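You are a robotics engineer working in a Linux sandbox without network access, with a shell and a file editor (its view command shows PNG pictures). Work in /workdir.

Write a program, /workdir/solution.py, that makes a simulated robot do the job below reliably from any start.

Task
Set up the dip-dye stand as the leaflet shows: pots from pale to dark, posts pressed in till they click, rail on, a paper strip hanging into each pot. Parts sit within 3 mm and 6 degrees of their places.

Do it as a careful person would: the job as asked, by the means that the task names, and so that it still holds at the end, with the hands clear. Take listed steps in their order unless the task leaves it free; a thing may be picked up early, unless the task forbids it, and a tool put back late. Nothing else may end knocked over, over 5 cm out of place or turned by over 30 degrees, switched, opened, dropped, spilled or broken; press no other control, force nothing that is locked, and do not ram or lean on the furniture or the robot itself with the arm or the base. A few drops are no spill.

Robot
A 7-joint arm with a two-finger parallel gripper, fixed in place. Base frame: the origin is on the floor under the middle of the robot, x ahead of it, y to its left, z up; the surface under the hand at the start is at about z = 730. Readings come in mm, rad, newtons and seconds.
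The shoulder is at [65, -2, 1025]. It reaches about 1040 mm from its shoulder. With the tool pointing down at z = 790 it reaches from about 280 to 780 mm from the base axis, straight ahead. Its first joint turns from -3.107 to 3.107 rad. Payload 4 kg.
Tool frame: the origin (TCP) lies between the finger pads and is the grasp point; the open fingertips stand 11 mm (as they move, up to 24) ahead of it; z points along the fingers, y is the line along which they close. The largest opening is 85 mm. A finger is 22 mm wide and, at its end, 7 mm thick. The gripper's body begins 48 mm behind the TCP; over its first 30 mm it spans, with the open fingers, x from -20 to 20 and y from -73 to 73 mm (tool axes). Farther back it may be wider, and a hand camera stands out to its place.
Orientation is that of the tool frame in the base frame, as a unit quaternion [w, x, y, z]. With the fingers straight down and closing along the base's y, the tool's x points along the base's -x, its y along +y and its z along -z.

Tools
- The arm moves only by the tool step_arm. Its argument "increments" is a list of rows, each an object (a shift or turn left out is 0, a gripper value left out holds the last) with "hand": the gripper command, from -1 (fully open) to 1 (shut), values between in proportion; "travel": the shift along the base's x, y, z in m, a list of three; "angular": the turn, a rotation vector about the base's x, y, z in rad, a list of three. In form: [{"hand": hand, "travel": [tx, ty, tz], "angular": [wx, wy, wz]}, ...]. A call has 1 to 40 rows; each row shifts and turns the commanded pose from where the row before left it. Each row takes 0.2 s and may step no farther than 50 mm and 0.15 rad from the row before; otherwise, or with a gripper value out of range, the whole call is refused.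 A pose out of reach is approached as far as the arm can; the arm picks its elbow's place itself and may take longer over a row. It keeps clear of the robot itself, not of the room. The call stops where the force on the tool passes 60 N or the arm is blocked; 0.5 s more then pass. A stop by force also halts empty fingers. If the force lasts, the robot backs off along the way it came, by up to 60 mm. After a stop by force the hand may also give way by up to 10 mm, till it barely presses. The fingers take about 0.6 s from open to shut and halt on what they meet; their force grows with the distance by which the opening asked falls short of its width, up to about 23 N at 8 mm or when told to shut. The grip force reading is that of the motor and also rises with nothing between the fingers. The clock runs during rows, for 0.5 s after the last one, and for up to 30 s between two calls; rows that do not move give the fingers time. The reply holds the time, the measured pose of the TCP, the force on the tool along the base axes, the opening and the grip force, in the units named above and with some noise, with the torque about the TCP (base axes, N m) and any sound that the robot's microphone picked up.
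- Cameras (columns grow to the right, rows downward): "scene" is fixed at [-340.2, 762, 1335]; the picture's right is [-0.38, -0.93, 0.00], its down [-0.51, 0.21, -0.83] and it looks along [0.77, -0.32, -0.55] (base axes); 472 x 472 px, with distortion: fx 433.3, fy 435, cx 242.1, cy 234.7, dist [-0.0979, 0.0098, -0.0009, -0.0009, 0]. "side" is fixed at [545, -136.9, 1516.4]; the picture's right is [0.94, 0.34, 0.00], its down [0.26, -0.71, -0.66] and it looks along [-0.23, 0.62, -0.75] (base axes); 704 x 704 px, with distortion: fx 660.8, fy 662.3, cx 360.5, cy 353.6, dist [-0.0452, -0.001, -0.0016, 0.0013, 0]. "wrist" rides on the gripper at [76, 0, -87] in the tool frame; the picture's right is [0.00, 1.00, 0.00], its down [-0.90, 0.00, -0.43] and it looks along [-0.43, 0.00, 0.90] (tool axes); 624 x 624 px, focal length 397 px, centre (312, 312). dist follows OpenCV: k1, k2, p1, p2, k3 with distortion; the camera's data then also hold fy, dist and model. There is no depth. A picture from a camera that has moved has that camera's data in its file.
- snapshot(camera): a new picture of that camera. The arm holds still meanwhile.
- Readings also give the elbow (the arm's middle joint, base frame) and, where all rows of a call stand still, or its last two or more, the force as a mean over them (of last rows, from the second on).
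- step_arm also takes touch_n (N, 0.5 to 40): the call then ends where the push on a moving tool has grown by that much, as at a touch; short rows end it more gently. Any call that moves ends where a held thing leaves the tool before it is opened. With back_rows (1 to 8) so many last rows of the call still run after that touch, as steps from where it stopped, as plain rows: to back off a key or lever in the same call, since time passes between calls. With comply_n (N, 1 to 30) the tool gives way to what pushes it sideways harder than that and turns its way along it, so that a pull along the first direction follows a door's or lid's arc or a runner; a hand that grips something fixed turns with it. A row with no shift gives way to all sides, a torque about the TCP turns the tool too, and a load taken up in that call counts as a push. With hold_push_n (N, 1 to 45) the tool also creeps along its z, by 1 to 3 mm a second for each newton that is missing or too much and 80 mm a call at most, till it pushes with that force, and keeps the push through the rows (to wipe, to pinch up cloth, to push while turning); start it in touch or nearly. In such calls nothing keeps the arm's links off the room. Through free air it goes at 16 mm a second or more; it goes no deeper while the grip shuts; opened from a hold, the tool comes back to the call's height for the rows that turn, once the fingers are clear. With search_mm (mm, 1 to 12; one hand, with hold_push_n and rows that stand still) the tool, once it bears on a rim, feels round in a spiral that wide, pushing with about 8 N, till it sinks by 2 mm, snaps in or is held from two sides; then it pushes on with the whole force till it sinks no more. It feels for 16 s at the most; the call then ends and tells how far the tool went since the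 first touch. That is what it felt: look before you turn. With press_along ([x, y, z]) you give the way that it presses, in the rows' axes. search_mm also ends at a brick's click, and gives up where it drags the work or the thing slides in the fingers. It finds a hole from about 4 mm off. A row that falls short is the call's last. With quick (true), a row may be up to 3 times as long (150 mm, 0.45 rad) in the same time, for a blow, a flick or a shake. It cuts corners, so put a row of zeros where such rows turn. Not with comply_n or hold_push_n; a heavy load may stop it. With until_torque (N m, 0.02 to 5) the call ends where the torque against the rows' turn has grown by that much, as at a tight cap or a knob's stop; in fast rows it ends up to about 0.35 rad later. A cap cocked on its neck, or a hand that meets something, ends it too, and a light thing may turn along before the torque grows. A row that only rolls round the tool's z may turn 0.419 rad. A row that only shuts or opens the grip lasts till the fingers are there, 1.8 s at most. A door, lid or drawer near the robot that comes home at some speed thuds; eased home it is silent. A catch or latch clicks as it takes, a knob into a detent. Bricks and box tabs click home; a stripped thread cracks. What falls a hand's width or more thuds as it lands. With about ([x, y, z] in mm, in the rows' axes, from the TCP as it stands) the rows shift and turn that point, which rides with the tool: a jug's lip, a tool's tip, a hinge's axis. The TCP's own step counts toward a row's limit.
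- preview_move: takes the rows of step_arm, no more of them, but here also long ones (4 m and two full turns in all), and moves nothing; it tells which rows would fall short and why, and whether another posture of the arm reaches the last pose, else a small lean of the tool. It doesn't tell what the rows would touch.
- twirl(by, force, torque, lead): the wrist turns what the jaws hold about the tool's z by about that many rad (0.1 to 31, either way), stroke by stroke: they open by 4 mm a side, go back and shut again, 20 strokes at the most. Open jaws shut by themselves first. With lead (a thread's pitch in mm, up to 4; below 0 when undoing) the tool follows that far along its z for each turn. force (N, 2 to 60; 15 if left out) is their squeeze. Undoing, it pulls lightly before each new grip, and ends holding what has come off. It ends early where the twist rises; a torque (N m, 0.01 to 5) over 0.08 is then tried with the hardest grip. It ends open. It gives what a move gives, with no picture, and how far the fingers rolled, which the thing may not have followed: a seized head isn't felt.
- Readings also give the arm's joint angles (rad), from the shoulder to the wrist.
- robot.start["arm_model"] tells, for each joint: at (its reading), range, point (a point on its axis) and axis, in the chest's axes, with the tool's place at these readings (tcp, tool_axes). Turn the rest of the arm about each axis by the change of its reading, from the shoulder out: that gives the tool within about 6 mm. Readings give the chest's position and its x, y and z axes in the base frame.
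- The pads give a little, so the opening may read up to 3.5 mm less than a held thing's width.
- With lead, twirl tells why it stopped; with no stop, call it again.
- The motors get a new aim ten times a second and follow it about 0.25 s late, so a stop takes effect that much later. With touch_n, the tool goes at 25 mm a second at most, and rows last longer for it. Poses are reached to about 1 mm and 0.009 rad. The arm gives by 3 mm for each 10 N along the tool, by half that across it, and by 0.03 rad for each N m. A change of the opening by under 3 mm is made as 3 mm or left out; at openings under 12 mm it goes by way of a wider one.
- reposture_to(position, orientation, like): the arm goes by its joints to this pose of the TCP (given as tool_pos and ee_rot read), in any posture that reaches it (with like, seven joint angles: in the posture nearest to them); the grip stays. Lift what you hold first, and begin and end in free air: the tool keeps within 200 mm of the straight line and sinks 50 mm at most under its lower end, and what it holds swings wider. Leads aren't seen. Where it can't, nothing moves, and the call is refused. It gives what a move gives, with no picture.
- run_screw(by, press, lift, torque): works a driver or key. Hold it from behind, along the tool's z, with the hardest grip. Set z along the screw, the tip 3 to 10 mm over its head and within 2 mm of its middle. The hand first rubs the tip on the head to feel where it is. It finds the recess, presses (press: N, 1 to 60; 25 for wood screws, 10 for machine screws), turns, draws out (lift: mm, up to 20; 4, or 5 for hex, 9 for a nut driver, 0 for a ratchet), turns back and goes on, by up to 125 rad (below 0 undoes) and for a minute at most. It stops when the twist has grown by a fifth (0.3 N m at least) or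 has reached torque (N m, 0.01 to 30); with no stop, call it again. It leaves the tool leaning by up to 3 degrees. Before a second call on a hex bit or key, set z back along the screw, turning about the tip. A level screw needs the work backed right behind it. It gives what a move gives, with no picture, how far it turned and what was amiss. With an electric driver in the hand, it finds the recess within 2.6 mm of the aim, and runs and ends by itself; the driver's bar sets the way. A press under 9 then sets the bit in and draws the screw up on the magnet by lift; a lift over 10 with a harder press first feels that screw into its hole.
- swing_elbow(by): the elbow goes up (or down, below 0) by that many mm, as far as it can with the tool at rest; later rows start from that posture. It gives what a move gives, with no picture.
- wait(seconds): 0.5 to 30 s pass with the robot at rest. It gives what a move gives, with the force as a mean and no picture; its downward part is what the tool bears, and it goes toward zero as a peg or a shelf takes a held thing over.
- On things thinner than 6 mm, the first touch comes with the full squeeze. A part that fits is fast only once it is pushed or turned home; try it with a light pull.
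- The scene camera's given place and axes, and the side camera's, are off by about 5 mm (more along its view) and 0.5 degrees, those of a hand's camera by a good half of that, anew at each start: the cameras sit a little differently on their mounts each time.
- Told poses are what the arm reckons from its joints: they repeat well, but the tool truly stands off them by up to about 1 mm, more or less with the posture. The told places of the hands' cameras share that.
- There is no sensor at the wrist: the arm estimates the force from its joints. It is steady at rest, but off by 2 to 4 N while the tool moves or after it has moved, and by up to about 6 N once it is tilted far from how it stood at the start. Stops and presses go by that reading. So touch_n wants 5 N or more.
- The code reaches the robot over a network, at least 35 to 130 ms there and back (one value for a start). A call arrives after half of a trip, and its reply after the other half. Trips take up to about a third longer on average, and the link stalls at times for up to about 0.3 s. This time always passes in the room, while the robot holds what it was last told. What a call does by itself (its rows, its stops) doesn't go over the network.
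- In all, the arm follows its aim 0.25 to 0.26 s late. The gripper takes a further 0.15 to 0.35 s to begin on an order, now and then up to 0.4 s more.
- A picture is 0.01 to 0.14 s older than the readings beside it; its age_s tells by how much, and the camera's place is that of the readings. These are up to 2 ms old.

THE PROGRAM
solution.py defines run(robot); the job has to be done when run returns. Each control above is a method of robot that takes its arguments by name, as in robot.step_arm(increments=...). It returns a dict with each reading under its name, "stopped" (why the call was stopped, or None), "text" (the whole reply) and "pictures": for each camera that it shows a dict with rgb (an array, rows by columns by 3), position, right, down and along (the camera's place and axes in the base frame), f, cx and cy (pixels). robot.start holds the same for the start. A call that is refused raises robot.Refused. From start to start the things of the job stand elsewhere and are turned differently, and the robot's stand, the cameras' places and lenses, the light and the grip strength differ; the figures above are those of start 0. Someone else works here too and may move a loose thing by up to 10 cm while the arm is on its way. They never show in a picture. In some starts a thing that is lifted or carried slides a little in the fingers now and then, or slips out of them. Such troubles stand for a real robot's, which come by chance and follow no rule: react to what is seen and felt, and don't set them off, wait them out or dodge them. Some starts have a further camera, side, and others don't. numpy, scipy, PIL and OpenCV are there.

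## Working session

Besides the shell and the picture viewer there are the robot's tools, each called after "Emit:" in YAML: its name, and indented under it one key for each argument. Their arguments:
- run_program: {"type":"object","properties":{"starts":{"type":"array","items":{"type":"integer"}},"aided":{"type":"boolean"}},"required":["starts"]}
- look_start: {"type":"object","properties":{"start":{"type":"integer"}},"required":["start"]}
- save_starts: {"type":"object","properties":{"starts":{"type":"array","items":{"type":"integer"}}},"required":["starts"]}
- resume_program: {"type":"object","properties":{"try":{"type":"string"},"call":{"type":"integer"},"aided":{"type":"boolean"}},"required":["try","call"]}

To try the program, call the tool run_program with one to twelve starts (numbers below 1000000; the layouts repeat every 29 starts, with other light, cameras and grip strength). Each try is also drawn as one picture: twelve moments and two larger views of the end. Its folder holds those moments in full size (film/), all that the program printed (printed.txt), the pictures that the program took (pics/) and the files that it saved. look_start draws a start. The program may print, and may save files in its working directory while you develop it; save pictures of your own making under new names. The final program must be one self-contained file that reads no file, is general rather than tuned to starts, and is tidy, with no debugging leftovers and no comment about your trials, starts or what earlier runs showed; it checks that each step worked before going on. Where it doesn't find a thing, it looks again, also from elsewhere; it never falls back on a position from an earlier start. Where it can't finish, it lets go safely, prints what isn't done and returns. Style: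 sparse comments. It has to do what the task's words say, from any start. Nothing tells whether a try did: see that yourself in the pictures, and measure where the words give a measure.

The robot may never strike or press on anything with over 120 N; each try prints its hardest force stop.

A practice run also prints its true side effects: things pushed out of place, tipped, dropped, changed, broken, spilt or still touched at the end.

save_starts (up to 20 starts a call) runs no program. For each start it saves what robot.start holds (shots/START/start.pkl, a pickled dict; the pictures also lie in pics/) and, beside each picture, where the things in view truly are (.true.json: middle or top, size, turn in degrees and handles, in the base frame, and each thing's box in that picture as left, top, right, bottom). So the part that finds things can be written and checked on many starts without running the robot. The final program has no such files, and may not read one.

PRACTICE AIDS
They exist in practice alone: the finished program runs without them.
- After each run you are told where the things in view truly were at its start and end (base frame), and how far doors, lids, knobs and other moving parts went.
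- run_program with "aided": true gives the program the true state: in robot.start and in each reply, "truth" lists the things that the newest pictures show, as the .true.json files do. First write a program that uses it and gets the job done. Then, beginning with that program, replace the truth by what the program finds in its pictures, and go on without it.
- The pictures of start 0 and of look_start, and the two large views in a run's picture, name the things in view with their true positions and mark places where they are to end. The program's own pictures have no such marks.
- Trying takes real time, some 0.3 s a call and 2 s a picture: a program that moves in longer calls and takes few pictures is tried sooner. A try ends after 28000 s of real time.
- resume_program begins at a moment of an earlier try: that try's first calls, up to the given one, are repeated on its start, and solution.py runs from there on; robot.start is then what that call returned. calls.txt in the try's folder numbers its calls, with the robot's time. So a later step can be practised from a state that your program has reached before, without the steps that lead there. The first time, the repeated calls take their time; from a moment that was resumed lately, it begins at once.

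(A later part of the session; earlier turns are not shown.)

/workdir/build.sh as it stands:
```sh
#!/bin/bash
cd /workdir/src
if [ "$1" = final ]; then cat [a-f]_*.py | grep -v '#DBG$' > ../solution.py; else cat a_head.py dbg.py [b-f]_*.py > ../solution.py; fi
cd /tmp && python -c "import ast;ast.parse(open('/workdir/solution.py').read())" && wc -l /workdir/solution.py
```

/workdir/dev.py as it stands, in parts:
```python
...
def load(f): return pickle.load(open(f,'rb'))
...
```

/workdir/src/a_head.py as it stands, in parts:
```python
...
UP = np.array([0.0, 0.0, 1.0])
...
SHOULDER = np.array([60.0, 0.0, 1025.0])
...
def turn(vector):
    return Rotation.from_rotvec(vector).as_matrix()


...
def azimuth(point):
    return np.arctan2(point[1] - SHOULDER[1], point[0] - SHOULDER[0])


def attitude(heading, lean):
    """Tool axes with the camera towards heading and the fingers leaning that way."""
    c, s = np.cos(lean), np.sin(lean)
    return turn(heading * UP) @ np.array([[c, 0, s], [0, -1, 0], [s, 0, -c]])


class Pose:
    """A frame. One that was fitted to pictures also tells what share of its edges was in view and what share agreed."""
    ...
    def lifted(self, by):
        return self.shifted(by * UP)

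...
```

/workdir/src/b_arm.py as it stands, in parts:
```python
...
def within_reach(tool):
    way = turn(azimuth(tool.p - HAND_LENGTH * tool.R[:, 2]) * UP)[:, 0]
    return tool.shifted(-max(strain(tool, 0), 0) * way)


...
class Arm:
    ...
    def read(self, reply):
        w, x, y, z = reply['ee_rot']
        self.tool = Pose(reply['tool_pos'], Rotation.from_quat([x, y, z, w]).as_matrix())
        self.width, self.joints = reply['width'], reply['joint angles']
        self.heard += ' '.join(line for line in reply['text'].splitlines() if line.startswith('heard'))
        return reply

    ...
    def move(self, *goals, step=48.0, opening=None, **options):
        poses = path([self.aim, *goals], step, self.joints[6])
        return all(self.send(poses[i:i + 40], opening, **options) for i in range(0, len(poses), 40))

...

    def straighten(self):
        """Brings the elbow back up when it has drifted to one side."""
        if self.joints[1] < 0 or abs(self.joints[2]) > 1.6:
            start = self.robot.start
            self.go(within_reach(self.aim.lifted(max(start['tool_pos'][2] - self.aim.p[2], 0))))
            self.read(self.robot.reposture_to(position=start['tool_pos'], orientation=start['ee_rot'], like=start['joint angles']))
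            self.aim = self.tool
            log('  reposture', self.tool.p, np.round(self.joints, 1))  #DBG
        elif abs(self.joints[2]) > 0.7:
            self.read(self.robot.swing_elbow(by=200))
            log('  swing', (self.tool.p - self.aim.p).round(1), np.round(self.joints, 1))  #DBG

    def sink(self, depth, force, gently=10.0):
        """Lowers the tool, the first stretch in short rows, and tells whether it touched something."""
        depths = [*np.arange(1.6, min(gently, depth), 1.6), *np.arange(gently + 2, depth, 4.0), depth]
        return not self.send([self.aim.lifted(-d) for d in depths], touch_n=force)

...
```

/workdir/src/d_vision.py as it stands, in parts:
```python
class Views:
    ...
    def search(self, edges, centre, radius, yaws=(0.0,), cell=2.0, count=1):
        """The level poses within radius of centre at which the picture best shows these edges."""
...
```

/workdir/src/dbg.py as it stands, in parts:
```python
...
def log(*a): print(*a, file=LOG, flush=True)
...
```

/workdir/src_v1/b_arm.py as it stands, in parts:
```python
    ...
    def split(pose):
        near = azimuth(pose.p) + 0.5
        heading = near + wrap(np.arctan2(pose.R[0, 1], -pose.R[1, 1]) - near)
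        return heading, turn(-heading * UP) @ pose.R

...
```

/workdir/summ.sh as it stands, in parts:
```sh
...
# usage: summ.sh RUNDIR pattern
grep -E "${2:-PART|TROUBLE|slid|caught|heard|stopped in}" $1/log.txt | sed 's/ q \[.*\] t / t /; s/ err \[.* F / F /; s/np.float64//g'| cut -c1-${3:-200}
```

Emit:
save_starts:
  starts: [30,32,33,34,35,36,37,38,39,40,41,42,43,44,45,46,47,48,49,59]

```text
shots/30: start.pkl, pics/000_scene.true.json, pics/000_wrist.true.json, pics/000_side.true.json
shots/32: start.pkl, pics/000_scene.true.json, pics/000_wrist.true.json, pics/000_side.true.json
shots/33: start.pkl, pics/000_scene.true.json, pics/000_wrist.true.json, pics/000_side.true.json
shots/34: start.pkl, pics/000_scene.true.json, pics/000_wrist.true.json, pics/000_side.true.json
shots/35: start.pkl, pics/000_scene.true.json, pics/000_wrist.true.json, pics/000_side.true.json
shots/36: start.pkl, pics/000_scene.true.json, pics/000_wrist.true.json, pics/000_side.true.json
shots/37: start.pkl, pics/000_scene.true.json, pics/000_wrist.true.json, pics/000_side.true.json
shots/38: start.pkl, pics/000_scene.true.json, pics/000_wrist.true.json, pics/000_side.true.json
shots/39: start.pkl, pics/000_scene.true.json, pics/000_wrist.true.json, pics/000_side.true.json
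shots/40: start.pkl, pics/000_scene.true.json, pics/000_wrist.true.json, pics/000_side.true.json
shots/41: start.pkl, pics/000_scene.true.json, pics/000_wrist.true.json, pics/000_side.true.json
shots/42: start.pkl, pics/000_scene.true.json, pics/000_wrist.true.json, pics/000_side.true.json
shots/43: start.pkl, pics/000_scene.true.json, pics/000_wrist.true.json, pics/000_side.true.json
shots/44: start.pkl, pics/000_scene.true.json, pics/000_wrist.true.json, pics/000_side.true.json
shots/45: start.pkl, pics/000_scene.true.json, pics/000_wrist.true.json, pics/000_side.true.json
shots/46: start.pkl, pics/000_scene.true.json, pics/000_wrist.true.json, pics/000_side.true.json
shots/47: start.pkl, pics/000_scene.true.json, pics/000_wrist.true.json, pics/000_side.true.json
shots/48: start.pkl, pics/000_scene.true.json, pics/000_wrist.true.json, pics/000_side.true.json
shots/49: start.pkl, pics/000_scene.true.json, pics/000_wrist.true.json, pics/000_side.true.json
shots/59: start.pkl, pics/000_scene.true.json, pics/000_wrist.true.json, pics/000_side.true.json
```

```bash
cd /workdir; python - <<'E'
import pickle,numpy as np,glob
np.set_printoptions(suppress=True,linewidth=200,precision=2)
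for d in sorted(glob.glob('shots/*'),key=lambda d:int(d.split('/')[1])):
    s=pickle.load(open(d+'/start.pkl','rb'))
    w,x,y,z=s['ee_rot']
    print(d[6:],np.round(s['tool_pos']),np.array(s['ee_rot']),np.array(s['joint angles']),np.round(s['elbow']),np.round(s['chest position']),np.round(s['chest axes'][0],2),np.round(s['arm_model']['point'][1]),list(s['pictures'])[1:])
E
```

```text
0 [ 209.  388. 1050.] [0. 0. 1. 0.] [ 1.2   0.26 -0.01  1.54  0.    1.34  1.94] [ 105.  100. 1431.] [  -0.    0. 1025.] [1. 0. 0.] [65. -2.  0.] ['wrist', 'side']
1 [ 442.  316. 1059.] [0. 0. 1. 0.] [ 0.64  0.45 -0.07  1.23  0.03  1.46  2.43] [ 210.  106. 1403.] [   0.   -0. 1025.] [1. 0. 0.] [63. -4.  0.] ['wrist', 'side']
2 [ 489.  119. 1008.] [0. 0. 1. 0.] [-0.28  0.48 -0.84  1.52  0.37  1.3   2.53] [ 243.  -60. 1399.] [  -0.   -0. 1025.] [1. 0. 0.] [58. -5.  0.] ['wrist', 'side']
3 [ -15.  455. 1040.] [ 0. -0.  1.  0.] [ 1.61  0.38 -0.18  1.41  0.07  1.36  1.35] [  60.  156. 1416.] [   0.    0. 1025.] [1. 0. 0.] [65.  0.  0.] ['wrist', 'side']
4 [ 421.  184. 1007.] [0. 0. 1. 0.] [-0.04  0.35 -0.69  1.65  0.23  1.23  2.44] [ 200.  -13. 1422.] [   0.   -0. 1025.] [1. 0. 0.] [60. -5.  0.] ['wrist', 'side']
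5 [ 100.  449. 1011.] [0. 0. 1. 0.] [ 1.43  0.37 -0.07  1.51  0.02  1.26  1.64] [  86.  150. 1417.] [  -0.    0. 1025.] [1. 0. 0.] [65. -1.  0.] ['wrist', 'side']
6 [ 280.  365. 1012.] [ 0.  0.  1. -0.] [ 0.99  0.31 -0.04  1.59  0.02  1.24  2.1 ] [ 135.  106. 1425.] [   0.   -0. 1025.] [1. 0. 0.] [64. -3.  0.] ['wrist', 'side']
7 [ 157.  433. 1040.] [0. 0. 1. 0.] [ 1.28  0.34 -0.09  1.47  0.03  1.34  1.76] [ 104.  131. 1422.] [   0.    0. 1025.] [1. 0. 0.] [65. -2.  0.] ['wrist', 'side']
8 [  67.  455. 1034.] [0. 0. 1. 0.] [ 1.52  0.36 -0.04  1.45  0.02  1.33  1.57] [  72.  149. 1418.] [   0.   -0. 1025.] [1. 0. 0.] [65. -0.  0.] ['wrist', 'side']
9 [  37.  374. 1085.] [ 0.  0.  1. -0.] [ 1.62  0.15 -0.01  1.57  0.    1.42  1.51] [  62.   65. 1441.] [   0.    0. 1025.] [1. 0. 0.] [65.  0.  0.] ['wrist', 'side']
10 [ 118.  444. 1065.] [0. 0. 1. 0.] [ 1.53  0.33  0.13  1.4  -0.04  1.42  1.74] [  71.  137. 1423.] [   0.   -0. 1025.] [1. 0. 0.] [65. -0.  0.] ['wrist', 'side']
11 [ 466.  157. 1036.] [0. 0. 1. 0.] [-0.18  0.43 -0.82  1.49  0.32  1.36  2.48] [ 227.  -37. 1409.] [  -0.   -0. 1025.] [1. 0. 0.] [59. -5.  0.] ['wrist', 'side']
12 [ 416.  195. 1012.] [0. 0. 1. 0.] [ 0.05  0.33 -0.6   1.64  0.19  1.23  2.45] [ 192.   -0. 1424.] [   0.   -0. 1025.] [1. 0. 0.] [60. -5.  0.] ['wrist', 'side']
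13 [  14.  459. 1010.] [0. 0. 1. 0.] [ 1.66  0.4  -0.02  1.48  0.01  1.27  1.47] [  51.  162. 1413.] [  -0.   -0. 1025.] [1. 0. 0.] [65.  0.  0.] ['wrist', 'side']
14 [ 353.  320. 1039.] [ 0.  0.  1. -0.] [ 0.84  0.31  0.02  1.51 -0.01  1.32  2.32] [ 150.   92. 1425.] [   0.   -0. 1025.] [1. 0. 0.] [64. -4.  0.] ['wrist', 'side']
15 [376. 310. 996.] [ 0.  0.  1. -0.] [ 0.68  0.37 -0.14  1.57  0.05  1.21  2.32] [ 181.   90. 1418.] [   0.    0. 1025.] [1. 0. 0.] [63. -4.  0.] ['wrist', 'side']
16 [ 191.  453. 1018.] [0. 0. 1. 0.] [1.29 0.41 0.   1.43 0.   1.3  1.85] [ 112.  160. 1410.] [  -0.    0. 1025.] [1. 0. 0.] [65. -2.  0.] ['wrist', 'side']
17 [ 320.  330. 1084.] [0. 0. 1. 0.] [ 0.88  0.26 -0.02  1.43  0.01  1.45  2.24] [ 133.   80. 1431.] [   0.   -0. 1025.] [1. 0. 0.] [64. -3.  0.] ['wrist', 'side']
18 [ 286.  360. 1078.] [0. 0. 1. 0.] [ 1.02  0.27  0.02  1.44 -0.01  1.44  2.14] [ 123.   94. 1430.] [   0.   -0. 1025.] [1. 0. 0.] [65. -3.  0.] ['wrist', 'side']
19 [ 321.  333. 1088.] [0. 0. 1. 0.] [ 0.92  0.27  0.02  1.41 -0.01  1.47  2.25] [ 131.   85. 1431.] [   0.    0. 1025.] [1. 0. 0.] [64. -3.  0.] ['wrist', 'side']
20 [197. 420. 990.] [0. 0. 1. 0.] [ 1.24  0.36 -0.01  1.59  0.    1.19  1.89] [ 113.  141. 1418.] [   0.    0. 1025.] [1. 0. 0.] [65. -2.  0.] ['wrist', 'side']
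21 [ 448.  104. 1096.] [0. 0. 1. 0.] [-0.53  0.44 -1.22  1.43  0.41  1.55  2.47] [ 205.  -95. 1409.] [   0.   -0. 1025.] [1. 0. 0.] [57. -5.  0.] ['wrist', 'side']
22 [ 437.  125. 1087.] [ 0.  0.  1. -0.] [-0.48  0.41 -1.19  1.47  0.39  1.51  2.43] [ 202.  -84. 1412.] [  -0.   -0. 1025.] [1. 0. 0.] [58. -5.  0.] ['wrist', 'side']
23 [  63.  456. 1001.] [0. 0. 1. 0.] [ 1.55  0.39 -0.01  1.52  0.01  1.24  1.57] [  68.  159. 1414.] [   0.    0. 1025.] [1. 0. 0.] [65. -0.  0.] ['wrist', 'side']
24 [ 362.  331. 1073.] [0. 0. 1. 0.] [ 0.83  0.33  0.    1.37 -0.    1.44  2.31] [ 155.   97. 1423.] [  -0.   -0. 1025.] [1. 0. 0.] [64. -4.  0.] ['wrist', 'side']
25 [431. 135. 999.] [ 0.  0.  1. -0.] [-0.29  0.38 -0.87  1.7   0.31  1.21  2.48] [ 202.  -50. 1418.] [  -0.    0. 1025.] [1. 0. 0.] [58. -5.  0.] ['wrist', 'side']
26 [  74.  423. 1062.] [0. 0. 1. 0.] [ 1.52  0.28 -0.02  1.48  0.01  1.39  1.6 ] [  71.  114. 1430.] [  -0.    0. 1025.] [1. 0. 0.] [65. -0.  0.] ['wrist', 'side']
27 [  75.  445. 1052.] [0. 0. 1. 0.] [ 1.54  0.33  0.    1.44 -0.    1.37  1.61] [  70.  136. 1423.] [   0.    0. 1025.] [1. 0. 0.] [65. -0.  0.] ['wrist', 'side']
28 [ 360.  286. 1065.] [0. 0. 1. 0.] [ 0.69  0.26 -0.09  1.5   0.02  1.39  2.36] [ 145.   63. 1432.] [   0.    0. 1025.] [1. 0. 0.] [63. -4.  0.] ['wrist', 'side']
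30 [ 458.  -47. 1083.] [0. 0. 1. 0.] [ 2.11 -0.76  1.37  1.52  0.75  1.74  2.48] [ 216. -239. 1334.] [  -0.   -0. 1025.] [1. 0. 0.] [65.  3.  0.] ['wrist', 'side']
32 [ 527.  146. 1012.] [ 0.  0.  1. -0.] [-0.18  0.59 -0.85  1.35  0.45  1.39  2.48] [ 287.  -49. 1376.] [  -0.   -0. 1025.] [1. 0. 0.] [59. -5.  0.] ['wrist', 'side']
33 [ 165.  429. 1073.] [0. 0. 1. 0.] [ 1.35  0.31  0.03  1.39 -0.01  1.44  1.82] [  94.  126. 1425.] [  -0.   -0. 1025.] [1. 0. 0.] [65. -1.  0.] ['wrist', 'side']
34 [ 472.  242. 1089.] [0. 0. 1. 0.] [ 0.29  0.43 -0.4   1.2   0.16  1.54  2.48] [ 228.   44. 1408.] [  -0.    0. 1025.] [1. 0. 0.] [62. -5.  0.] ['wrist', 'side']
35 [ 535.   -0. 1023.] [0. 0. 1. 0.] [-0.59  0.63 -1.08  1.38  0.55  1.45  2.68] [ 258. -144. 1367.] [   0.    0. 1025.] [1. 0. 0.] [57. -4.  0.] ['wrist', 'side']
36 [ 501.  162. 1025.] [0. 0. 1. 0.] [-0.11  0.51 -0.75  1.4   0.34  1.37  2.5 ] [ 258.  -29. 1395.] [   0.   -0. 1025.] [1. 0. 0.] [59. -5.  0.] ['wrist', 'side']
37 [ 450.  178. 1069.] [ 0. -0.  1.  0.] [-0.12  0.39 -0.81  1.43  0.28  1.45  2.45] [ 213.  -25. 1416.] [  -0.   -0. 1025.] [1. 0. 0.] [59. -5.  0.] ['wrist', 'side']
38 [ 404.  137. 1023.] [-0.  0.  1.  0.] [-0.43  0.34 -1.07  1.71  0.31  1.27  2.43] [ 180.  -64. 1423.] [   0.   -0. 1025.] [1. 0. 0.] [58. -5.  0.] ['wrist', 'side']
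39 [ 351.  298. 1065.] [0. 0. 1. 0.] [ 0.75  0.26 -0.06  1.5   0.01  1.39  2.33] [ 142.   69. 1432.] [   0.   -0. 1025.] [1. 0. 0.] [64. -4.  0.] ['wrist', 'side']
40 [ 427.  146. 1074.] [0. 0. 1. 0.] [-0.3   0.32 -0.93  1.52  0.26  1.43  2.5 ] [ 181.  -46. 1425.] [  -0.    0. 1025.] [1. 0. 0.] [58. -5.  0.] ['wrist', 'side']
41 [ 480.  255. 1019.] [-0.  0.  1.  0.] [ 0.27  0.5  -0.45  1.34  0.22  1.35  2.42] [ 254.   47. 1395.] [  -0.   -0. 1025.] [1. 0. 0.] [61. -5.  0.] ['wrist', 'side']
42 [ 471.  271. 1070.] [0. 0. 1. 0.] [ 0.46  0.45 -0.21  1.21  0.09  1.49  2.49] [ 226.   75. 1404.] [   0.   -0. 1025.] [1. 0. 0.] [62. -5.  0.] ['wrist', 'side']
43 [  49.  373. 1078.] [-0. -0.  1.  0.] [ 1.59  0.15 -0.    1.59  0.    1.4   1.55] [  64.   63. 1441.] [  -0.   -0. 1025.] [1. 0. 0.] [65.  0.  0.] ['wrist', 'side']
44 [ 215.  406. 1080.] [-0.  0.  1.  0.] [ 1.2   0.29  0.    1.4  -0.    1.45  1.94] [ 109.  112. 1427.] [  -0.    0. 1025.] [1. 0. 0.] [65. -2.  0.] ['wrist', 'side']
45 [ 397.  233. 1096.] [0. 0. 1. 0.] [ 0.26  0.26 -0.46  1.42  0.12  1.49  2.43] [ 165.   22. 1432.] [   0.   -0. 1025.] [1. 0. 0.] [61. -5.  0.] ['wrist', 'side']
46 [ 150.  447. 1046.] [0. 0. 1. 0.] [ 1.38  0.36  0.01  1.41 -0.    1.37  1.77] [  94.  144. 1419.] [   0.   -0. 1025.] [1. 0. 0.] [65. -1.  0.] ['wrist', 'side']
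47 [ 217.  406. 1043.] [0. 0. 1. 0.] [ 1.2   0.31  0.01  1.49 -0.    1.34  1.94] [ 111.  119. 1425.] [   0.    0. 1025.] [1. 0. 0.] [65. -2.  0.] ['wrist', 'side']
48 [ 420.  238. 1081.] [0. 0. 1. 0.] [ 0.37  0.31 -0.3   1.39  0.09  1.46  2.47] [ 180.   40. 1426.] [   0.    0. 1025.] [1. 0. 0.] [62. -5.  0.] ['wrist', 'side']
49 [ 433.  108. 1096.] [ 0. -0.  1. -0.] [-0.49  0.34 -1.09  1.47  0.3   1.51  2.55] [ 176.  -72. 1423.] [   0.   -0. 1025.] [1. 0. 0.] [58. -5.  0.] ['wrist', 'side']
59 [ 315.  305. 1003.] [ 0. -0.  1.  0.] [ 0.78  0.26 -0.12  1.7   0.03  1.18  2.24] [ 140.   72. 1432.] [   0.   -0. 1025.] [1. 0. 0.] [64. -4.  0.] ['wrist', 'side']
```

```bash
cd /workdir; grep -h -E "swing|reposture" runs/017_start{12,20}/log.txt | cut -c1-150; python - <<'E'
b=open('/workdir/src/b_arm.py').read()
old=b[b.index('    def straighten'):b.index('    def sink')]
new='''    def straighten(self):
        """Brings the elbow back up when it stands to one side, or a joint is turned the long way round."""
        if self.joints[1] < 0 or abs(self.joints[2]) > 1.6 or abs(self.joints[4]) > 2.2:
            way = azimuth(self.aim.p)
            rest = Pose(SHOULDER + turn(way * UP) @ [430, 0, 50], attitude(way, 0))
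            self.move(within_reach(self.aim.lifted(max(rest.p[2] - self.aim.p[2], 0))))
            x, y, z, w = Rotation.from_matrix(rest.R).as_quat().tolist()
            with contextlib.suppress(self.robot.Refused):
                self.read(self.robot.reposture_to(position=rest.p.tolist(), orientation=[w, x, y, z], like=[float(way), 0.35, 0, 1.4, 0, 1.4, 0]))
                self.aim = self.tool
            log('  reposture', self.tool.p, np.round(self.joints, 1))  #DBG
        elif abs(self.joints[2]) > 0.7:
            self.read(self.robot.swing_elbow(by=200))
            log('  swing', (self.tool.p - self.aim.p).round(1), np.round(self.joints, 1))  #DBG

'''
open('/workdir/src/b_arm.py','w').write(b.replace(old,new))
E
./build.sh
```

```text
  swing [0.  0.  0.1] [ 0.4  0.6 -0.4  1.6 -0.2  0.8  1.3]
  swing [-0.3  0.   0.7] [ 0.8  0.5 -0.3  1.7 -0.3  0.7  1.2]
1201 /workdir/solution.py
```

Emit:
run_program:
  starts: [30,35]
  aided: true

```text
start 30: the program ran to its end; ended at 394 s after 246 calls; force stops 0; side effects: none; picture: runs/019_start30/film.png
truly, at the start (base frame, mm): dip stand base middle [354.0, 354.0, 743.0], turned -42.0 degrees; cream dye pot middle [198.0, 613.0, 762.0], turned -51.0 degrees; yellow dye pot middle [33.0, 594.0, 762.0], turned -51.0 degrees; orange dye pot middle [90.0, 524.0, 762.0], turned -51.0 degrees; red dye pot middle [141.0, 683.0, 762.0], turned -51.0 degrees; brown dye pot middle [115.0, 604.0, 762.0], turned -51.0 degrees; slotted rail middle [424.0, 421.0, 736.0], turned -44.0 degrees; paper strip middle [540.0, 67.0, 796.0], turned -59.0 degrees; paper strip middle [576.0, 89.0, 796.0], turned -59.0 degrees; paper strip middle [612.0, 110.0, 796.0], turned -59.0 degrees; paper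 strip middle [648.0, 132.0, 796.0], turned -59.0 degrees; paper strip middle [684.0, 154.0, 796.0], turned -59.0 degrees; rail post middle [534.0, 172.0, 799.0], turned -59.0 degrees; rail post middle [594.0, 208.0, 799.0], turned -59.0 degrees; strip holder middle [589.0, 149.0, 780.0], turned -59.0 degrees
truly, at the end (base frame, mm): dip stand base middle [354.0, 354.0, 743.0], turned -42.0 degrees; cream dye pot middle [270.0, 428.0, 774.0], turned 21.0 degrees; yellow dye pot middle [312.0, 391.0, 774.0], turned -4.0 degrees; orange dye pot middle [354.0, 354.0, 774.0], turned 2.0 degrees; red dye pot middle [396.0, 317.0, 774.0], turned 5.0 degrees; brown dye pot middle [438.0, 279.0, 774.0], turned 3.0 degrees; slotted rail middle [354.0, 354.0, 847.0], turned -42.0 degrees; paper strip middle [270.0, 428.0, 819.0], turned -42.0 degrees; paper strip middle [312.0, 390.0, 819.0], turned -42.0 degrees; paper strip middle [353.0, 354.0, 819.0], turned -42.0 degrees; paper strip middle [395.0, 316.0, 819.0], turned -42.0 degrees; paper strip middle [438.0, 279.0, 819.0], turned -41.0 degrees; rail post middle [233.0, 462.0, 802.0], turned -30.0 degrees; rail post middle [475.0, 247.0, 802.0], turned -32.0 degrees; strip holder middle [588.0, 149.0, 780.0], turned -59.0 degrees; dip stand leaflet middle [539.0, 589.0, 863.0], turned -44.0 degrees
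The stand is set up.

start 35: the program ran to its end; ended at 1244 s after 625 calls; force stops 0; side effects: none; picture: runs/019_start35/film.png
truly, at the start (base frame, mm): dip stand base middle [334.0, 405.0, 743.0], turned -29.0 degrees; cream dye pot middle [196.0, 673.0, 762.0], turned -48.0 degrees; yellow dye pot middle [32.0, 647.0, 762.0], turned -48.0 degrees; orange dye pot middle [92.0, 580.0, 762.0], turned -48.0 degrees; red dye pot middle [136.0, 740.0, 762.0], turned -48.0 degrees; brown dye pot middle [114.0, 660.0, 762.0], turned -48.0 degrees; slotted rail middle [432.0, 502.0, 736.0], turned -43.0 degrees; paper strip middle [535.0, 130.0, 796.0], turned -50.0 degrees; paper strip middle [567.0, 157.0, 796.0], turned -50.0 degrees; paper strip middle [599.0, 185.0, 796.0], turned -50.0 degrees; paper strip middle [631.0, 212.0, 796.0], turned -50.0 degrees; paper strip middle [663.0, 239.0, 796.0], turned -50.0 degrees; rail post middle [512.0, 233.0, 799.0], turned -50.0 degrees; rail post middle [565.0, 278.0, 799.0], turned -50.0 degrees; strip holder middle [570.0, 219.0, 780.0], turned -50.0 degrees
truly, at the end (base frame, mm): dip stand base middle [334.0, 405.0, 743.0], turned -29.0 degrees; cream dye pot middle [241.0, 444.0, 776.0], turned 3.0 degrees; yellow dye pot middle [288.0, 423.0, 774.0], turned 2.0 degrees; orange dye pot middle [334.0, 405.0, 774.0], turned 16.0 degrees; red dye pot middle [384.0, 378.0, 774.0], turned 19.0 degrees; brown dye pot middle [432.0, 351.0, 774.0], turned 17.0 degrees; slotted rail middle [334.0, 406.0, 847.0], turned -29.0 degrees; paper strip middle [535.0, 129.0, 796.0], turned -50.0 degrees; paper strip middle [567.0, 156.0, 796.0], turned -49.0 degrees; paper strip middle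 [598.0, 184.0, 796.0], turned -49.0 degrees; paper strip middle [632.0, 212.0, 796.0], turned -49.0 degrees; paper strip middle [664.0, 238.0, 796.0], turned -49.0 degrees; rail post middle [192.0, 483.0, 802.0], turned -15.0 degrees; rail post middle [476.0, 327.0, 802.0], turned -17.0 degrees; strip holder middle [570.0, 218.0, 780.0], turned -49.0 degrees
TROUBLE strip 1 it would not go into its place
TROUBLE strip 1 the arm was stopped on its way
TROUBLE strip 1 it would not go into its place
TROUBLE strip 1 it would not go into its place
TROUBLE strip 1 it would not go into its place
TROUBLE strip 1 it would not go into its place
TROUBLE strip 1 it would not go into its place
Stopped at strip 1: it would not go into its place. Not done: strip 1, strip 2, strip 3, strip 4, strip 5
```

```bash
cd /workdir; grep -nE "PART|TROUBLE|NEWPLACE|sits|slid|caught|heard|short" runs/019_start35/log.txt | sed 's/ q \[.*\] t / t /; s/np.float64//g' | cut -c1-220 | head -60
```

```text
1:PART the cream pot 0
39:   NEWPLACE cream dye pot [236.0, 459.0, 842.0] 5.0 0 was [196.0, 673.0, 762.0]
45:   NEWPLACE cream dye pot [236.0, 459.0, 797.0] 5.0 0 was [236.0, 459.0, 842.0]
53:   short 0.5 miss 0.65
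57:   NEWPLACE cream dye pot [237.0, 459.0, 774.0] 5.0 0 was [236.0, 459.0, 797.0]
59:   sits [236.6 459.6 801.5] yaw -28.79 tilt 0.03 seen 1.00 sup 0.78 [ 0.14  0.86 -0.25] [-0.    0.03] TRUE cream [237.0, 459.0, 774.0] yaw 5.0 tilt 0
60:PART the yellow pot 0
74:   NEWPLACE yellow dye pot [285.0, 431.0, 842.0] 11.0 0 was [32.0, 647.0, 762.0]
80:   NEWPLACE yellow dye pot [285.0, 431.0, 798.0] 11.0 0 was [285.0, 431.0, 842.0]
88:   short 0.1 miss 0.71
92:   NEWPLACE yellow dye pot [286.0, 431.0, 774.0] 11.0 0 was [285.0, 431.0, 798.0]
94:   sits [285.9 431.8 801.6] yaw -28.77 tilt 0.05 seen 1.00 sup 0.83 [ 0.63  0.14 -0.23] [0.   0.05] TRUE yellow [286.0, 431.0, 774.0] yaw 11.0 tilt 0
95:PART the orange pot 0
109:   NEWPLACE cream dye pot [236.0, 441.0, 777.0] -7.0 64 was [237.0, 459.0, 774.0]
110:   NEWPLACE yellow dye pot [292.0, 419.0, 775.0] 18.0 70 was [286.0, 431.0, 774.0]
111:   NEWPLACE orange dye pot [335.0, 404.0, 828.0] 16.0 6 was [92.0, 580.0, 762.0]
113:   slid [337.1 402.9 856.3] yaw 151.12 tilt 5.92 seen 1.00 sup 0.90 [ -2.6   -0.15 -13.5 ] [-0.08 -5.83 -0.01]
118:   NEWPLACE yellow dye pot [286.0, 422.0, 774.0] 6.0 74 was [292.0, 419.0, 775.0]
119:   NEWPLACE orange dye pot [334.0, 404.0, 798.0] 16.0 0 was [335.0, 404.0, 828.0]
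127:   short -0.1 miss 0.49
131:   NEWPLACE orange dye pot [334.0, 405.0, 774.0] 16.0 0 was [334.0, 404.0, 798.0]
133:   sits [334.1 405.3 801.8] yaw -28.78 tilt 0.04 seen 1.00 sup 0.92 [-0.21  0.25 -0.28] [0.   0.04] TRUE orange [334.0, 405.0, 774.0] yaw 16.0 tilt 0
134:PART the red pot 0
148:   NEWPLACE red dye pot [384.0, 377.0, 842.0] 19.0 0 was [136.0, 740.0, 762.0]
154:   NEWPLACE red dye pot [384.0, 376.0, 798.0] 19.0 0 was [384.0, 377.0, 842.0]
168:   short 0.2 miss 0.39
172:   NEWPLACE red dye pot [383.0, 378.0, 774.0] 19.0 0 was [384.0, 376.0, 798.0]
174:   sits [383.6 377.9 801.7] yaw -28.79 tilt 0.01 seen 1.00 sup 0.85 [-0.16  0.24 -0.28] [-0.    0.01] TRUE red [383.0, 378.0, 774.0] yaw 19.0 tilt 0
175:PART the brown pot 0
189:   NEWPLACE brown dye pot [433.0, 351.0, 842.0] 17.0 0 was [114.0, 660.0, 762.0]
195:   NEWPLACE brown dye pot [433.0, 350.0, 798.0] 17.0 0 was [433.0, 351.0, 842.0]
203:   short 0.0 miss 0.3
207:   NEWPLACE brown dye pot [432.0, 351.0, 774.0] 17.0 0 was [433.0, 350.0, 798.0]
209:   sits [432.2 350.8 801.4] yaw -28.78 tilt 0.04 seen 1.00 sup 0.85 [-0.22  0.01 -0.51] [0.   0.04] TRUE brown [432.0, 351.0, 774.0] yaw 17.0 tilt 0
210:PART the post at the pale end 0
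225:   NEWPLACE rail post [184.0, 469.0, 927.0] -15.0 0 was [565.0, 278.0, 799.0]
227:   slid [183.8 469.5 967.1] yaw 61.46 tilt 0.16 seen 1.00 sup 0.88 [0.78 0.15 0.84] [ 0.29  0.08 -0.01]
232:   NEWPLACE rail post [184.0, 469.0, 827.0] -15.0 0 was [184.0, 469.0, 927.0]
242:   caught 10.5 miss 0.41
244:   short 0.5 miss 2.44
245:  send 12 {'touch_n': 25} None to [192.8 481.8 816.4] err [-0.1  0.7 10.2] [0.25 0.09 0.7 ] F [-2.5, -5.2, 24.5] w 17.7 t 203.1 heard: snap
250:   NEWPLACE rail post [192.0, 483.0, 802.0] -15.0 0 was [184.0, 469.0, 827.0]
252:   sits [192.5 483.1 841.9] yaw 61.23 tilt 0.13 seen 1.00 sup 0.88 [-0.11  0.18 -0.21] [-0.    0.13] TRUE rail [192.0, 483.0, 802.0] yaw -15.0 tilt 0
253:PART the post at the dark end 0
264:   NEWPLACE rail post [469.0, 314.0, 927.0] -18.0 0 was [192.0, 483.0, 802.0]
266:   slid [469.3 314.2 966.2] yaw 60.93 tilt 0.13 seen 1.00 sup 0.88 [ 0.34 -0.12 -0.15] [-0.2  -0.08  0.01]
271:   NEWPLACE rail post [469.0, 314.0, 829.0] -18.0 0 was [469.0, 314.0, 927.0]
283:   short 0.1 miss 0.22
284:  send 12 {'touch_n': 25} None to [476.3 325.6 816.1] err [-0.3 -0.5 16.5] [ 0.39 -0.43 -0.03] F [-1.2, -1.7, 0.5] w 17.7 t 235.7 heard: snap | stopped in row 11: TOUCH
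288:   NEWPLACE rail post [476.0, 327.0, 802.0] -17.0 0 was [469.0, 314.0, 829.0]
290:   sits [476.6 327.  842. ] yaw 61.21 tilt 0.11 seen 1.00 sup 0.96 [-0.07  0.1  -0.16] [-0.    0.11] TRUE rail [476.0, 327.0, 802.0] yaw -17.0 tilt 0
291:PART the rail 0
305:   NEWPLACE slotted rail [334.0, 406.0, 880.0] -29.0 0 was [432.0, 502.0, 736.0]
307:   slid [334.4 406.2 885.6] yaw 151.06 tilt 0.37 seen 0.61 sup 0.69 [ 0.29 -0.37  1.21] [-0.    0.06 -0.1 ]
318:   short -0.8 miss 0.71
322:   NEWPLACE slotted rail [334.0, 405.0, 847.0] -29.0 0 was [334.0, 406.0, 880.0]
324:   sits [334.1 405.1 852.9] yaw -28.85 tilt 0.02 seen 0.81 sup 0.85 [-0.05  0.09 -0.91] [-0.06  0.02] TRUE slotted [334.0, 405.0, 847.0] yaw -29.0 tilt 0
325:PART strip 1 0
340:   NEWPLACE paper strip [236.0, 459.0, 935.0] -29.0 0 was [663.0, 239.0, 796.0]
351:   short 27.5 miss 0.72
```

View /workdir/runs/019_start35/film.png

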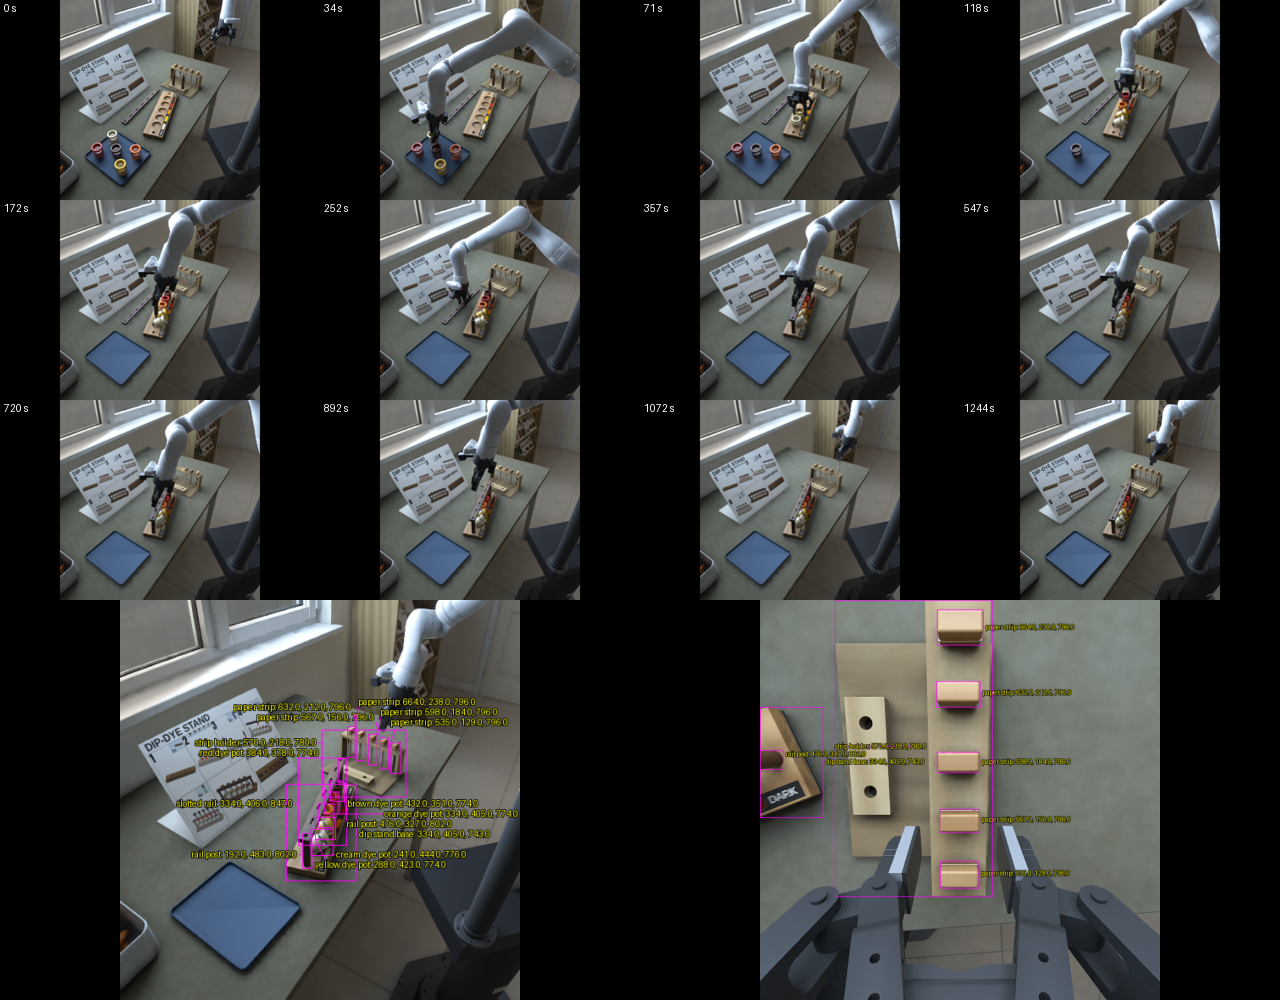

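```bash
cd /workdir; grep -n -B3 -A22 "stopped on its way" runs/019_start35/log.txt | sed 's/np.float64//g' | cut -c1-260; echo; grep -h -A0 "slid" runs/01[4679]*/log.txt | awk '{print}' | python -c "
import sys,re
for l in sys.stdin:
    m=re.findall(r'\[([^\]]*)\]',l); v=[float(x) for x in m[1].split()]; r=[float(x) for x in m[2].split()]; s=float(re.search(r'sup (\S+)',l).group(1))
    if abs(v[2])>2.5 and s>0.7: print(l.strip()[:170])
"
```

```text
486-  send 1 {'touch_n': 8} None to [565.3 156.1 858.2] err [ 0.4  0.2 -0.6] [-0.02  0.06  0.03] F [0.9, -1.0, -0.3] w 39.7 q [ 0.2  0.6 -0.1  1.8 -0.1  0.6  0.5] t 439.8 
487-  fingers 21.5 w 27.3 27.2 F [1.0, -1.0, -0.1] [565.7 156.3 857.6] 
488-  send 7 {} None to [565.3 156.1 954.2] err [  0.3   0.3 -26.2] [ 0.02 -0.06  0.06] F [-0.5, -1.7, -0.3] w 22.0 q [ 0.2  0.5 -0.1  1.7 -0.1  0.8  0.5] t 443.0 stopped in row 5: the held thing left the tool; the commanded pose is now the measured one
489:TROUBLE the arm was stopped on its way
490-PART strip 1 2
491-  fingers 40.0 w 40.0 0.0 F [0.7, -1.2, 0.6] [565.4 156.3 928. ] 
492-  send 1 {} None to [565.6 156.4 928. ] err [-0.3 -0.2 -0.1] [-0.11 -0.04 -0.01] F [0.6, -1.4, 0.6] w 40.0 q [ 0.2  0.5 -0.1  1.7 -0.1  0.8  0.5] t 444.8 
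493-  send 13 {} 85 to [225.  437.6 984.5] err [-0.5  0.2 -0.3] [ 0.   -0.23 -0.15] F [0.7, -0.5, -0.3] w 84.9 q [ 1.   0.2 -0.3  1.9  0.2  0.7 -0.4] t 447.9 
494-  PIC 65 look_at
495-   base [334.7 405.1 756.1] yaw -28.81 tilt 0.00 seen 0.43 sup 0.90 TRUE dip [334.0, 405.0, 743.0] yaw -29.0 tilt 0
496-   rail [334.9 406.  853.6] yaw -28.69 tilt 0.00 seen 0.65 sup 0.91 TRUE slotted [335.0, 405.0, 847.0] yaw -29.0 tilt 0
497-   sits [235.4 457.3 873.7] yaw 61.91 tilt 0.00 seen 1.00 sup 0.33 [-2.74 -0.    0.03] [0.6 0. ] TRUE paper [535.0, 130.0, 796.0] yaw -50.0 tilt 0
498-  send 15 {} 85 to [578.   55.6 970.3] err [-0.  -0.4 -0.1] [-0.01  0.06  0.28] F [1.0, -0.6, -1.3] w 84.9 q [ 0.1  0.3  0.1  1.8 -0.2  0.7  0.4] t 451.8 
499-  PIC 66 look_at
500-  send 4 {} 85 to [468.4 126.3 969.2] err [-0.3  0.7  1.1] [-0.18 -0.35 -0.01] F [1.1, 0.3, 1.3] w 84.9 q [ 0.4  0.2  0.1  1.9 -0.   0.9  0. ] t 453.5 
501-  PIC 67 look_at
502-  send 4 {} 85 to [518.9 246.6 970.3] err [0.1 1.2 0.1] [-0.15 -0.05 -0.12] F [0.1, -0.3, 0.0] w 84.9 q [ 0.7  0.3  0.1  1.8  0.1  0.7 -0.3] t 455.0 
503-  PIC 68 look_at
504-   stray 25 2 0.46 [481.2 230.7 744.8] yaw 40.50 tilt 0.34 seen 1.00 sup 0.55 TRUE paper [567.0, 158.0, 796.0] yaw -50.0 tilt 0
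505-   stray 37 2 0.45 [475.7 275.7 766.4] yaw 152.20 tilt 12.06 seen 0.67 sup 0.64 TRUE paper [567.0, 158.0, 796.0] yaw -50.0 tilt 0
506-  send 5 {} 40.0 to [597.5 184.1 914.1] err [-0.6 -0.3 -0.1] [ 0.04 -0.17 -0.03] F [-0.8, -1.0, 0.6] w 40.0 q [ 0.2  0.6 -0.1  1.6 -0.1  0.8  0.5] t 486.8 
507-  PIC 69 recognise
508-   recognise [599.4 184.4 848.6] yaw 40.32 tilt 0.01 seen 1.00 sup 0.91 [ 0.3 -1.  -1.3] TRUE paper [599.0, 185.0, 796.0] yaw -50.0 tilt 0
509-  send 11 {'touch_n': 8} None to [597.9 183.1 857.7] err [-0.5  0.2 -0.3] [ 0.04 -0.17  0.16] F [1.1, -0.8, 0.5] w 40.0 q [ 0.2  0.7 -0.1  1.6 -0.1  0.6  0.5] t 490.1 
510-  PIC 70 recognise
511-   recognise [599.1 184.7 849.1] yaw 40.38 tilt 0.07 seen 1.00 sup 0.96 [-0.3  0.3  0.5] TRUE paper [599.0, 185.0, 796.0] yaw -50.0 tilt 0
Traceback (most recent call last):
  File "<string>", line 4, in <module>
    m=re.findall(r'\[([^\]]*)\]',l); v=[float(x) for x in m[1].split()]; r=[float(x) for x in m[2].split()]; s=float(re.search(r'sup (\S+)',l).group(1))
                                                          ~^^^
IndexError: list index out of range
```

```bash
cd /workdir; cat > slides.py <<'E'
import sys,re,glob
for d in sorted(sum((glob.glob(p) for p in sys.argv[1:]),[])):
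    part=None; out=[]; t=0
    for l in open(d+'/log.txt'):
        if l.startswith('PART'): part=l[5:].strip()
        m=re.search(r' t ([\d.]+)',l)
        if m: t=m.group(1)
        if l.startswith(('   slid [','   held [')):
            m=re.findall(r'\[([^\]]*)\]',l); v=[float(x) for x in m[1].split()]; r=[float(x) for x in m[2].split()]; s=float(re.search(r'sup (\S+)',l).group(1))
            if (abs(v[2])>3 or abs(v[0])>2.5 or abs(r[1])>2.2) and s>0.72: out.append(f'{part} t{t} {l[3:7]} {v[0]:.0f},{v[2]:.0f} p{r[1]:.0f} s{s}')
        if 'left the tool' in l: out.append(f'{part} t{t} OUT')
    if out: print(d[5:],' | '.join(out))
E
python slides.py 'runs/01[2-9]_*'
```

```text
013_start5 the cream pot 0 t35.6 held -0,-4 p0 s0.81 | the red pot 0 t111.4 slid -3,-3 p-2 s0.83 | strip 4 0 t342.3 slid -4,-6 p-1 s1.0
014_start10 strip 5 0 t392.8 OUT | strip 5 1 t412.6 OUT
014_start11 the red pot 0 t117.4 slid -0,-11 p1 s0.89
014_start12 strip 1 0 t278.4 slid -3,-6 p-1 s0.82 | strip 4 0 t355.5 slid -1,-2 p-2 s0.85 | strip 5 0 t386.3 slid -6,-11 p-4 s0.81
014_start13 the cream pot 0 t61.9 slid -1,-10 p-0 s0.83
014_start14 the post at the dark end 0 t195.0 OUT
014_start15 strip 5 0 t365.2 slid -4,-8 p-1 s1.0
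014_start16 strip 5 0 t388.4 held -2,-3 p-1 s0.78
014_start17 the red pot 0 t116.1 slid 0,-4 p-1 s0.87
014_start18 strip 1 0 t283.5 held -2,-4 p-1 s1.0
014_start8 the brown pot 0 t133.9 held -2,-4 p-1 s0.77Traceback (most recent call last):
  File "/workdir/slides.py", line 4, in <module>
    for l in open(d+'/log.txt'):
             ~~~~^^^^^^^^^^^^^^
FileNotFoundError: [Errno 2] No such file or directory: 'runs/015_start12/log.txt'
```

```bash
cd /workdir; python slides.py 'runs/01[679]_*'
```

```text
016_start22 the yellow pot 0 t59.5 held -1,-3 p-2 s0.74
016_start27 strip 1 0 t313.6 slid 7,-9 p4 s0.86 | strip 2 0 t349.0 slid 2,6 p-0 s0.87
016_start29 strip 4 0 t411.1 slid 2,5 p0 s0.87
016_start31 strip 2 0 t323.8 slid 0,4 p-2 s0.87 | strip 3 0 t356.3 slid 2,7 p0 s0.87
017_start20 the cream pot 0 t37.4 slid 1,-19 p-0 s0.89
019_start30 strip 3 0 t328.4 slid 1,5 p0 s0.89
019_start35 the orange pot 0 t87.9 slid -3,-14 p-6 s0.9 | strip 1 1 t443.0 OUT
```

```bash
cd /workdir; awk '/PART strip 3/,/PART strip 4/' runs/019_start30/log.txt | sed 's/np.float64//g; s/ q \[.*\] t / t /' | cut -c1-200 | tail -32; for r in 017_start12 017_start20 019_start30; do awk '/PART strip 1/,0' runs/$r/log.txt | grep -E "^   (held|slid)" | sed 's/.*sup //; s/TRUE.*//' | tr '\n' ';'; echo; done
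```

```text
  send 1 {'touch_n': 8} None to [610.2 109.7 857.4] err [ 0.2 -1.3 -0.3] [ 0.07  0.   -0.19] F [1.1, -0.8, 0.4] w 40.2 t 321.6 
  fingers 21.5 w 27.6 19.6 F [1.1, -0.9, 0.4] [610.4 108.4 857.2] 
  send 7 {} None to [610.2 109.7 953.4] err [-0.3 -1.3 -0.2] [ 0.15  0.14 -0.17] F [2.1, -2.6, -0.4] w 27.6 t 325.0 
  send 14 {} None to [353.1 352.3 998.9] err [-0.4 -1.2 -0.3] [-0.03  0.15 -0.08] F [2.9, -0.5, 0.4] w 27.6 t 328.4 
  PIC 60 deliver
   NEWPLACE paper strip [354.0, 352.0, 937.0] -42.0 1 was [312.0, 390.0, 819.0]
   held [354.3 352.5 989.1] yaw 48.16 tilt 0.34 seen 1.00 sup 0.66 [-0.31 -0.26 -0.54] [-0.43 -0.14 -0.01] TRUE paper [354.0, 352.0, 937.0] yaw -42.0 tilt 1
   slid [355.6 353.6 994.3] yaw 48.17 tilt 0.57 seen 1.00 sup 0.89 [ 1.32 -0.45  4.6 ] [-0.59  0.15 -0.  ]
   base [355.2 354.2 756. ] yaw -41.75 tilt 0.00 seen 0.35 sup 1.00 TRUE dip [354.0, 354.0, 743.0] yaw -42.0 tilt 0
   rail [355.1 354.  853.8] yaw -41.81 tilt 0.01 seen 0.80 sup 0.65 TRUE slotted [354.0, 354.0, 847.0] yaw -42.0 tilt 0
   miss 1.64 above 4.5
  send 3 {} None to [352.2 351.5 973.1] err [-0.6 -0.8  0.1] [0.04 0.19 0.07] F [1.2, 0.5, 0.1] w 27.6 t 330.4 
  send 1 {} None to [352.7 352.  970. ] err [-0.1 -1.7 -0.7] [0.06 0.3  0.11] F [0.6, -0.1, 0.4] w 27.6 t 331.2 
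   steer 1.09
  send 1 {} None to [352.5 352.8 969.9] err [-0.5 -1.  -0.2] [0.09 0.41 0.15] F [0.5, -0.4, -0.1] w 27.6 t 332.0 
   steer 0.74
  send 1 {} None to [352.7 352.6 968.8] err [ 0.2 -1.4 -0.4] [-0.06  0.08  0.13] F [0.1, -0.5, 0.0] w 27.3 t 332.8 
   steer 1.28
  send 1 {} None to [352.2 352.8 968.5] err [-0.4 -1.1  0.1] [-0.14 -0.08  0.14] F [1.0, -0.5, -0.3] w 27.3 t 333.6 
   steer 0.07
  send 29 {'touch_n': 7} None to [352.2 352.8 872. ] err [-0.  -1.   8.3] [-0.14 -0.08  0.14] F [3.1, -0.1, 1.2] w 27.6 t 339.9 stopped in row 28: TOUCH
  send 1 {} None to [352.2 351.6 881.8] err [-0.1  0.2 -0.5] [ 0.11  0.3  -0.04] F [2.1, -0.3, -0.2] w 27.6 t 340.6 
   steer 0.39
   short 3.2 miss 0.68
  fingers 40.0 w 40.2 0.0 F [2.6, 0.3, -0.5] [352.2 351.7 881.9] 
  send 3 {} None to [352.2 351.6 936.8] err [-0.5 -0.4 -0.1] [ 0.13  0.35 -0.44] F [1.7, -1.5, 0.2] w 40.2 t 343.0 
  PIC 61 install
   NEWPLACE paper strip [353.0, 354.0, 819.0] -42.0 0 was [354.0, 352.0, 937.0]
   base [354.9 354.3 755.9] yaw -41.77 tilt 0.00 seen 0.23 sup 1.00 TRUE dip [354.0, 354.0, 743.0] yaw -42.0 tilt 0
   rail [355.1 354.1 853.9] yaw -41.89 tilt 0.00 seen 0.45 sup 0.87 TRUE slotted [354.0, 354.0, 847.0] yaw -42.0 tilt 0
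   sits [354.5 353.7 874.3] yaw 47.53 tilt 0.08 seen 1.00 sup 0.85 [-0.73  0.24  0.4 ] [-0.58  0.08] TRUE paper [353.0, 354.0, 819.0] yaw -42.0 tilt 0
PART strip 4 0
0.89 [-0.72  0.15 -0.39] [ 0.03  0.01 -0.01] ;0.84 [-0.43  0.41 -0.21] [ 0.42  0.37 -0.02] ;0.87 [0.3  0.41 0.66] [ 0.31  0.17 -0.02] ;0.82 [-0.15  0.46 -0.04] [ 0.45  0.14 -0.02] ;0.87 [-0.43  0.48  0.6 ] [ 0.32  0.29 -0.01] ;
0.96 [ 0.34 -0.07  0.35] [-0.02  0.27  0.01] ;0.87 [1.04 0.03 1.64] [ 0.12  0.52 -0.01] ;0.75 [-0.53 -0.15 -0.54] [-0.31 -0.02  0.01] ;0.89 [ 0.32 -0.12  1.  ] [-0.15  0.43 -0.02] ;0.92 [ 2.18  0.07 -0.42] [ 0.22 -0.12  0.02] ;
0.92 [0.05 0.46 0.31] [0.73 0.53 0.01] ;1.00 [ 0.65 -0.28  2.87] [-0.45 -0.17 -0.01] ;0.66 [-0.31 -0.26 -0.54] [-0.43 -0.14 -0.01] ;0.89 [ 1.32 -0.45  4.6 ] [-0.59  0.15 -0.  ];0.91 [ 0.19 -0.18  0.37] [-0.09  0.26  0.01] ;0.96 [0.25 0.1  1.08] [0.16 0.02 0.01] ;
```

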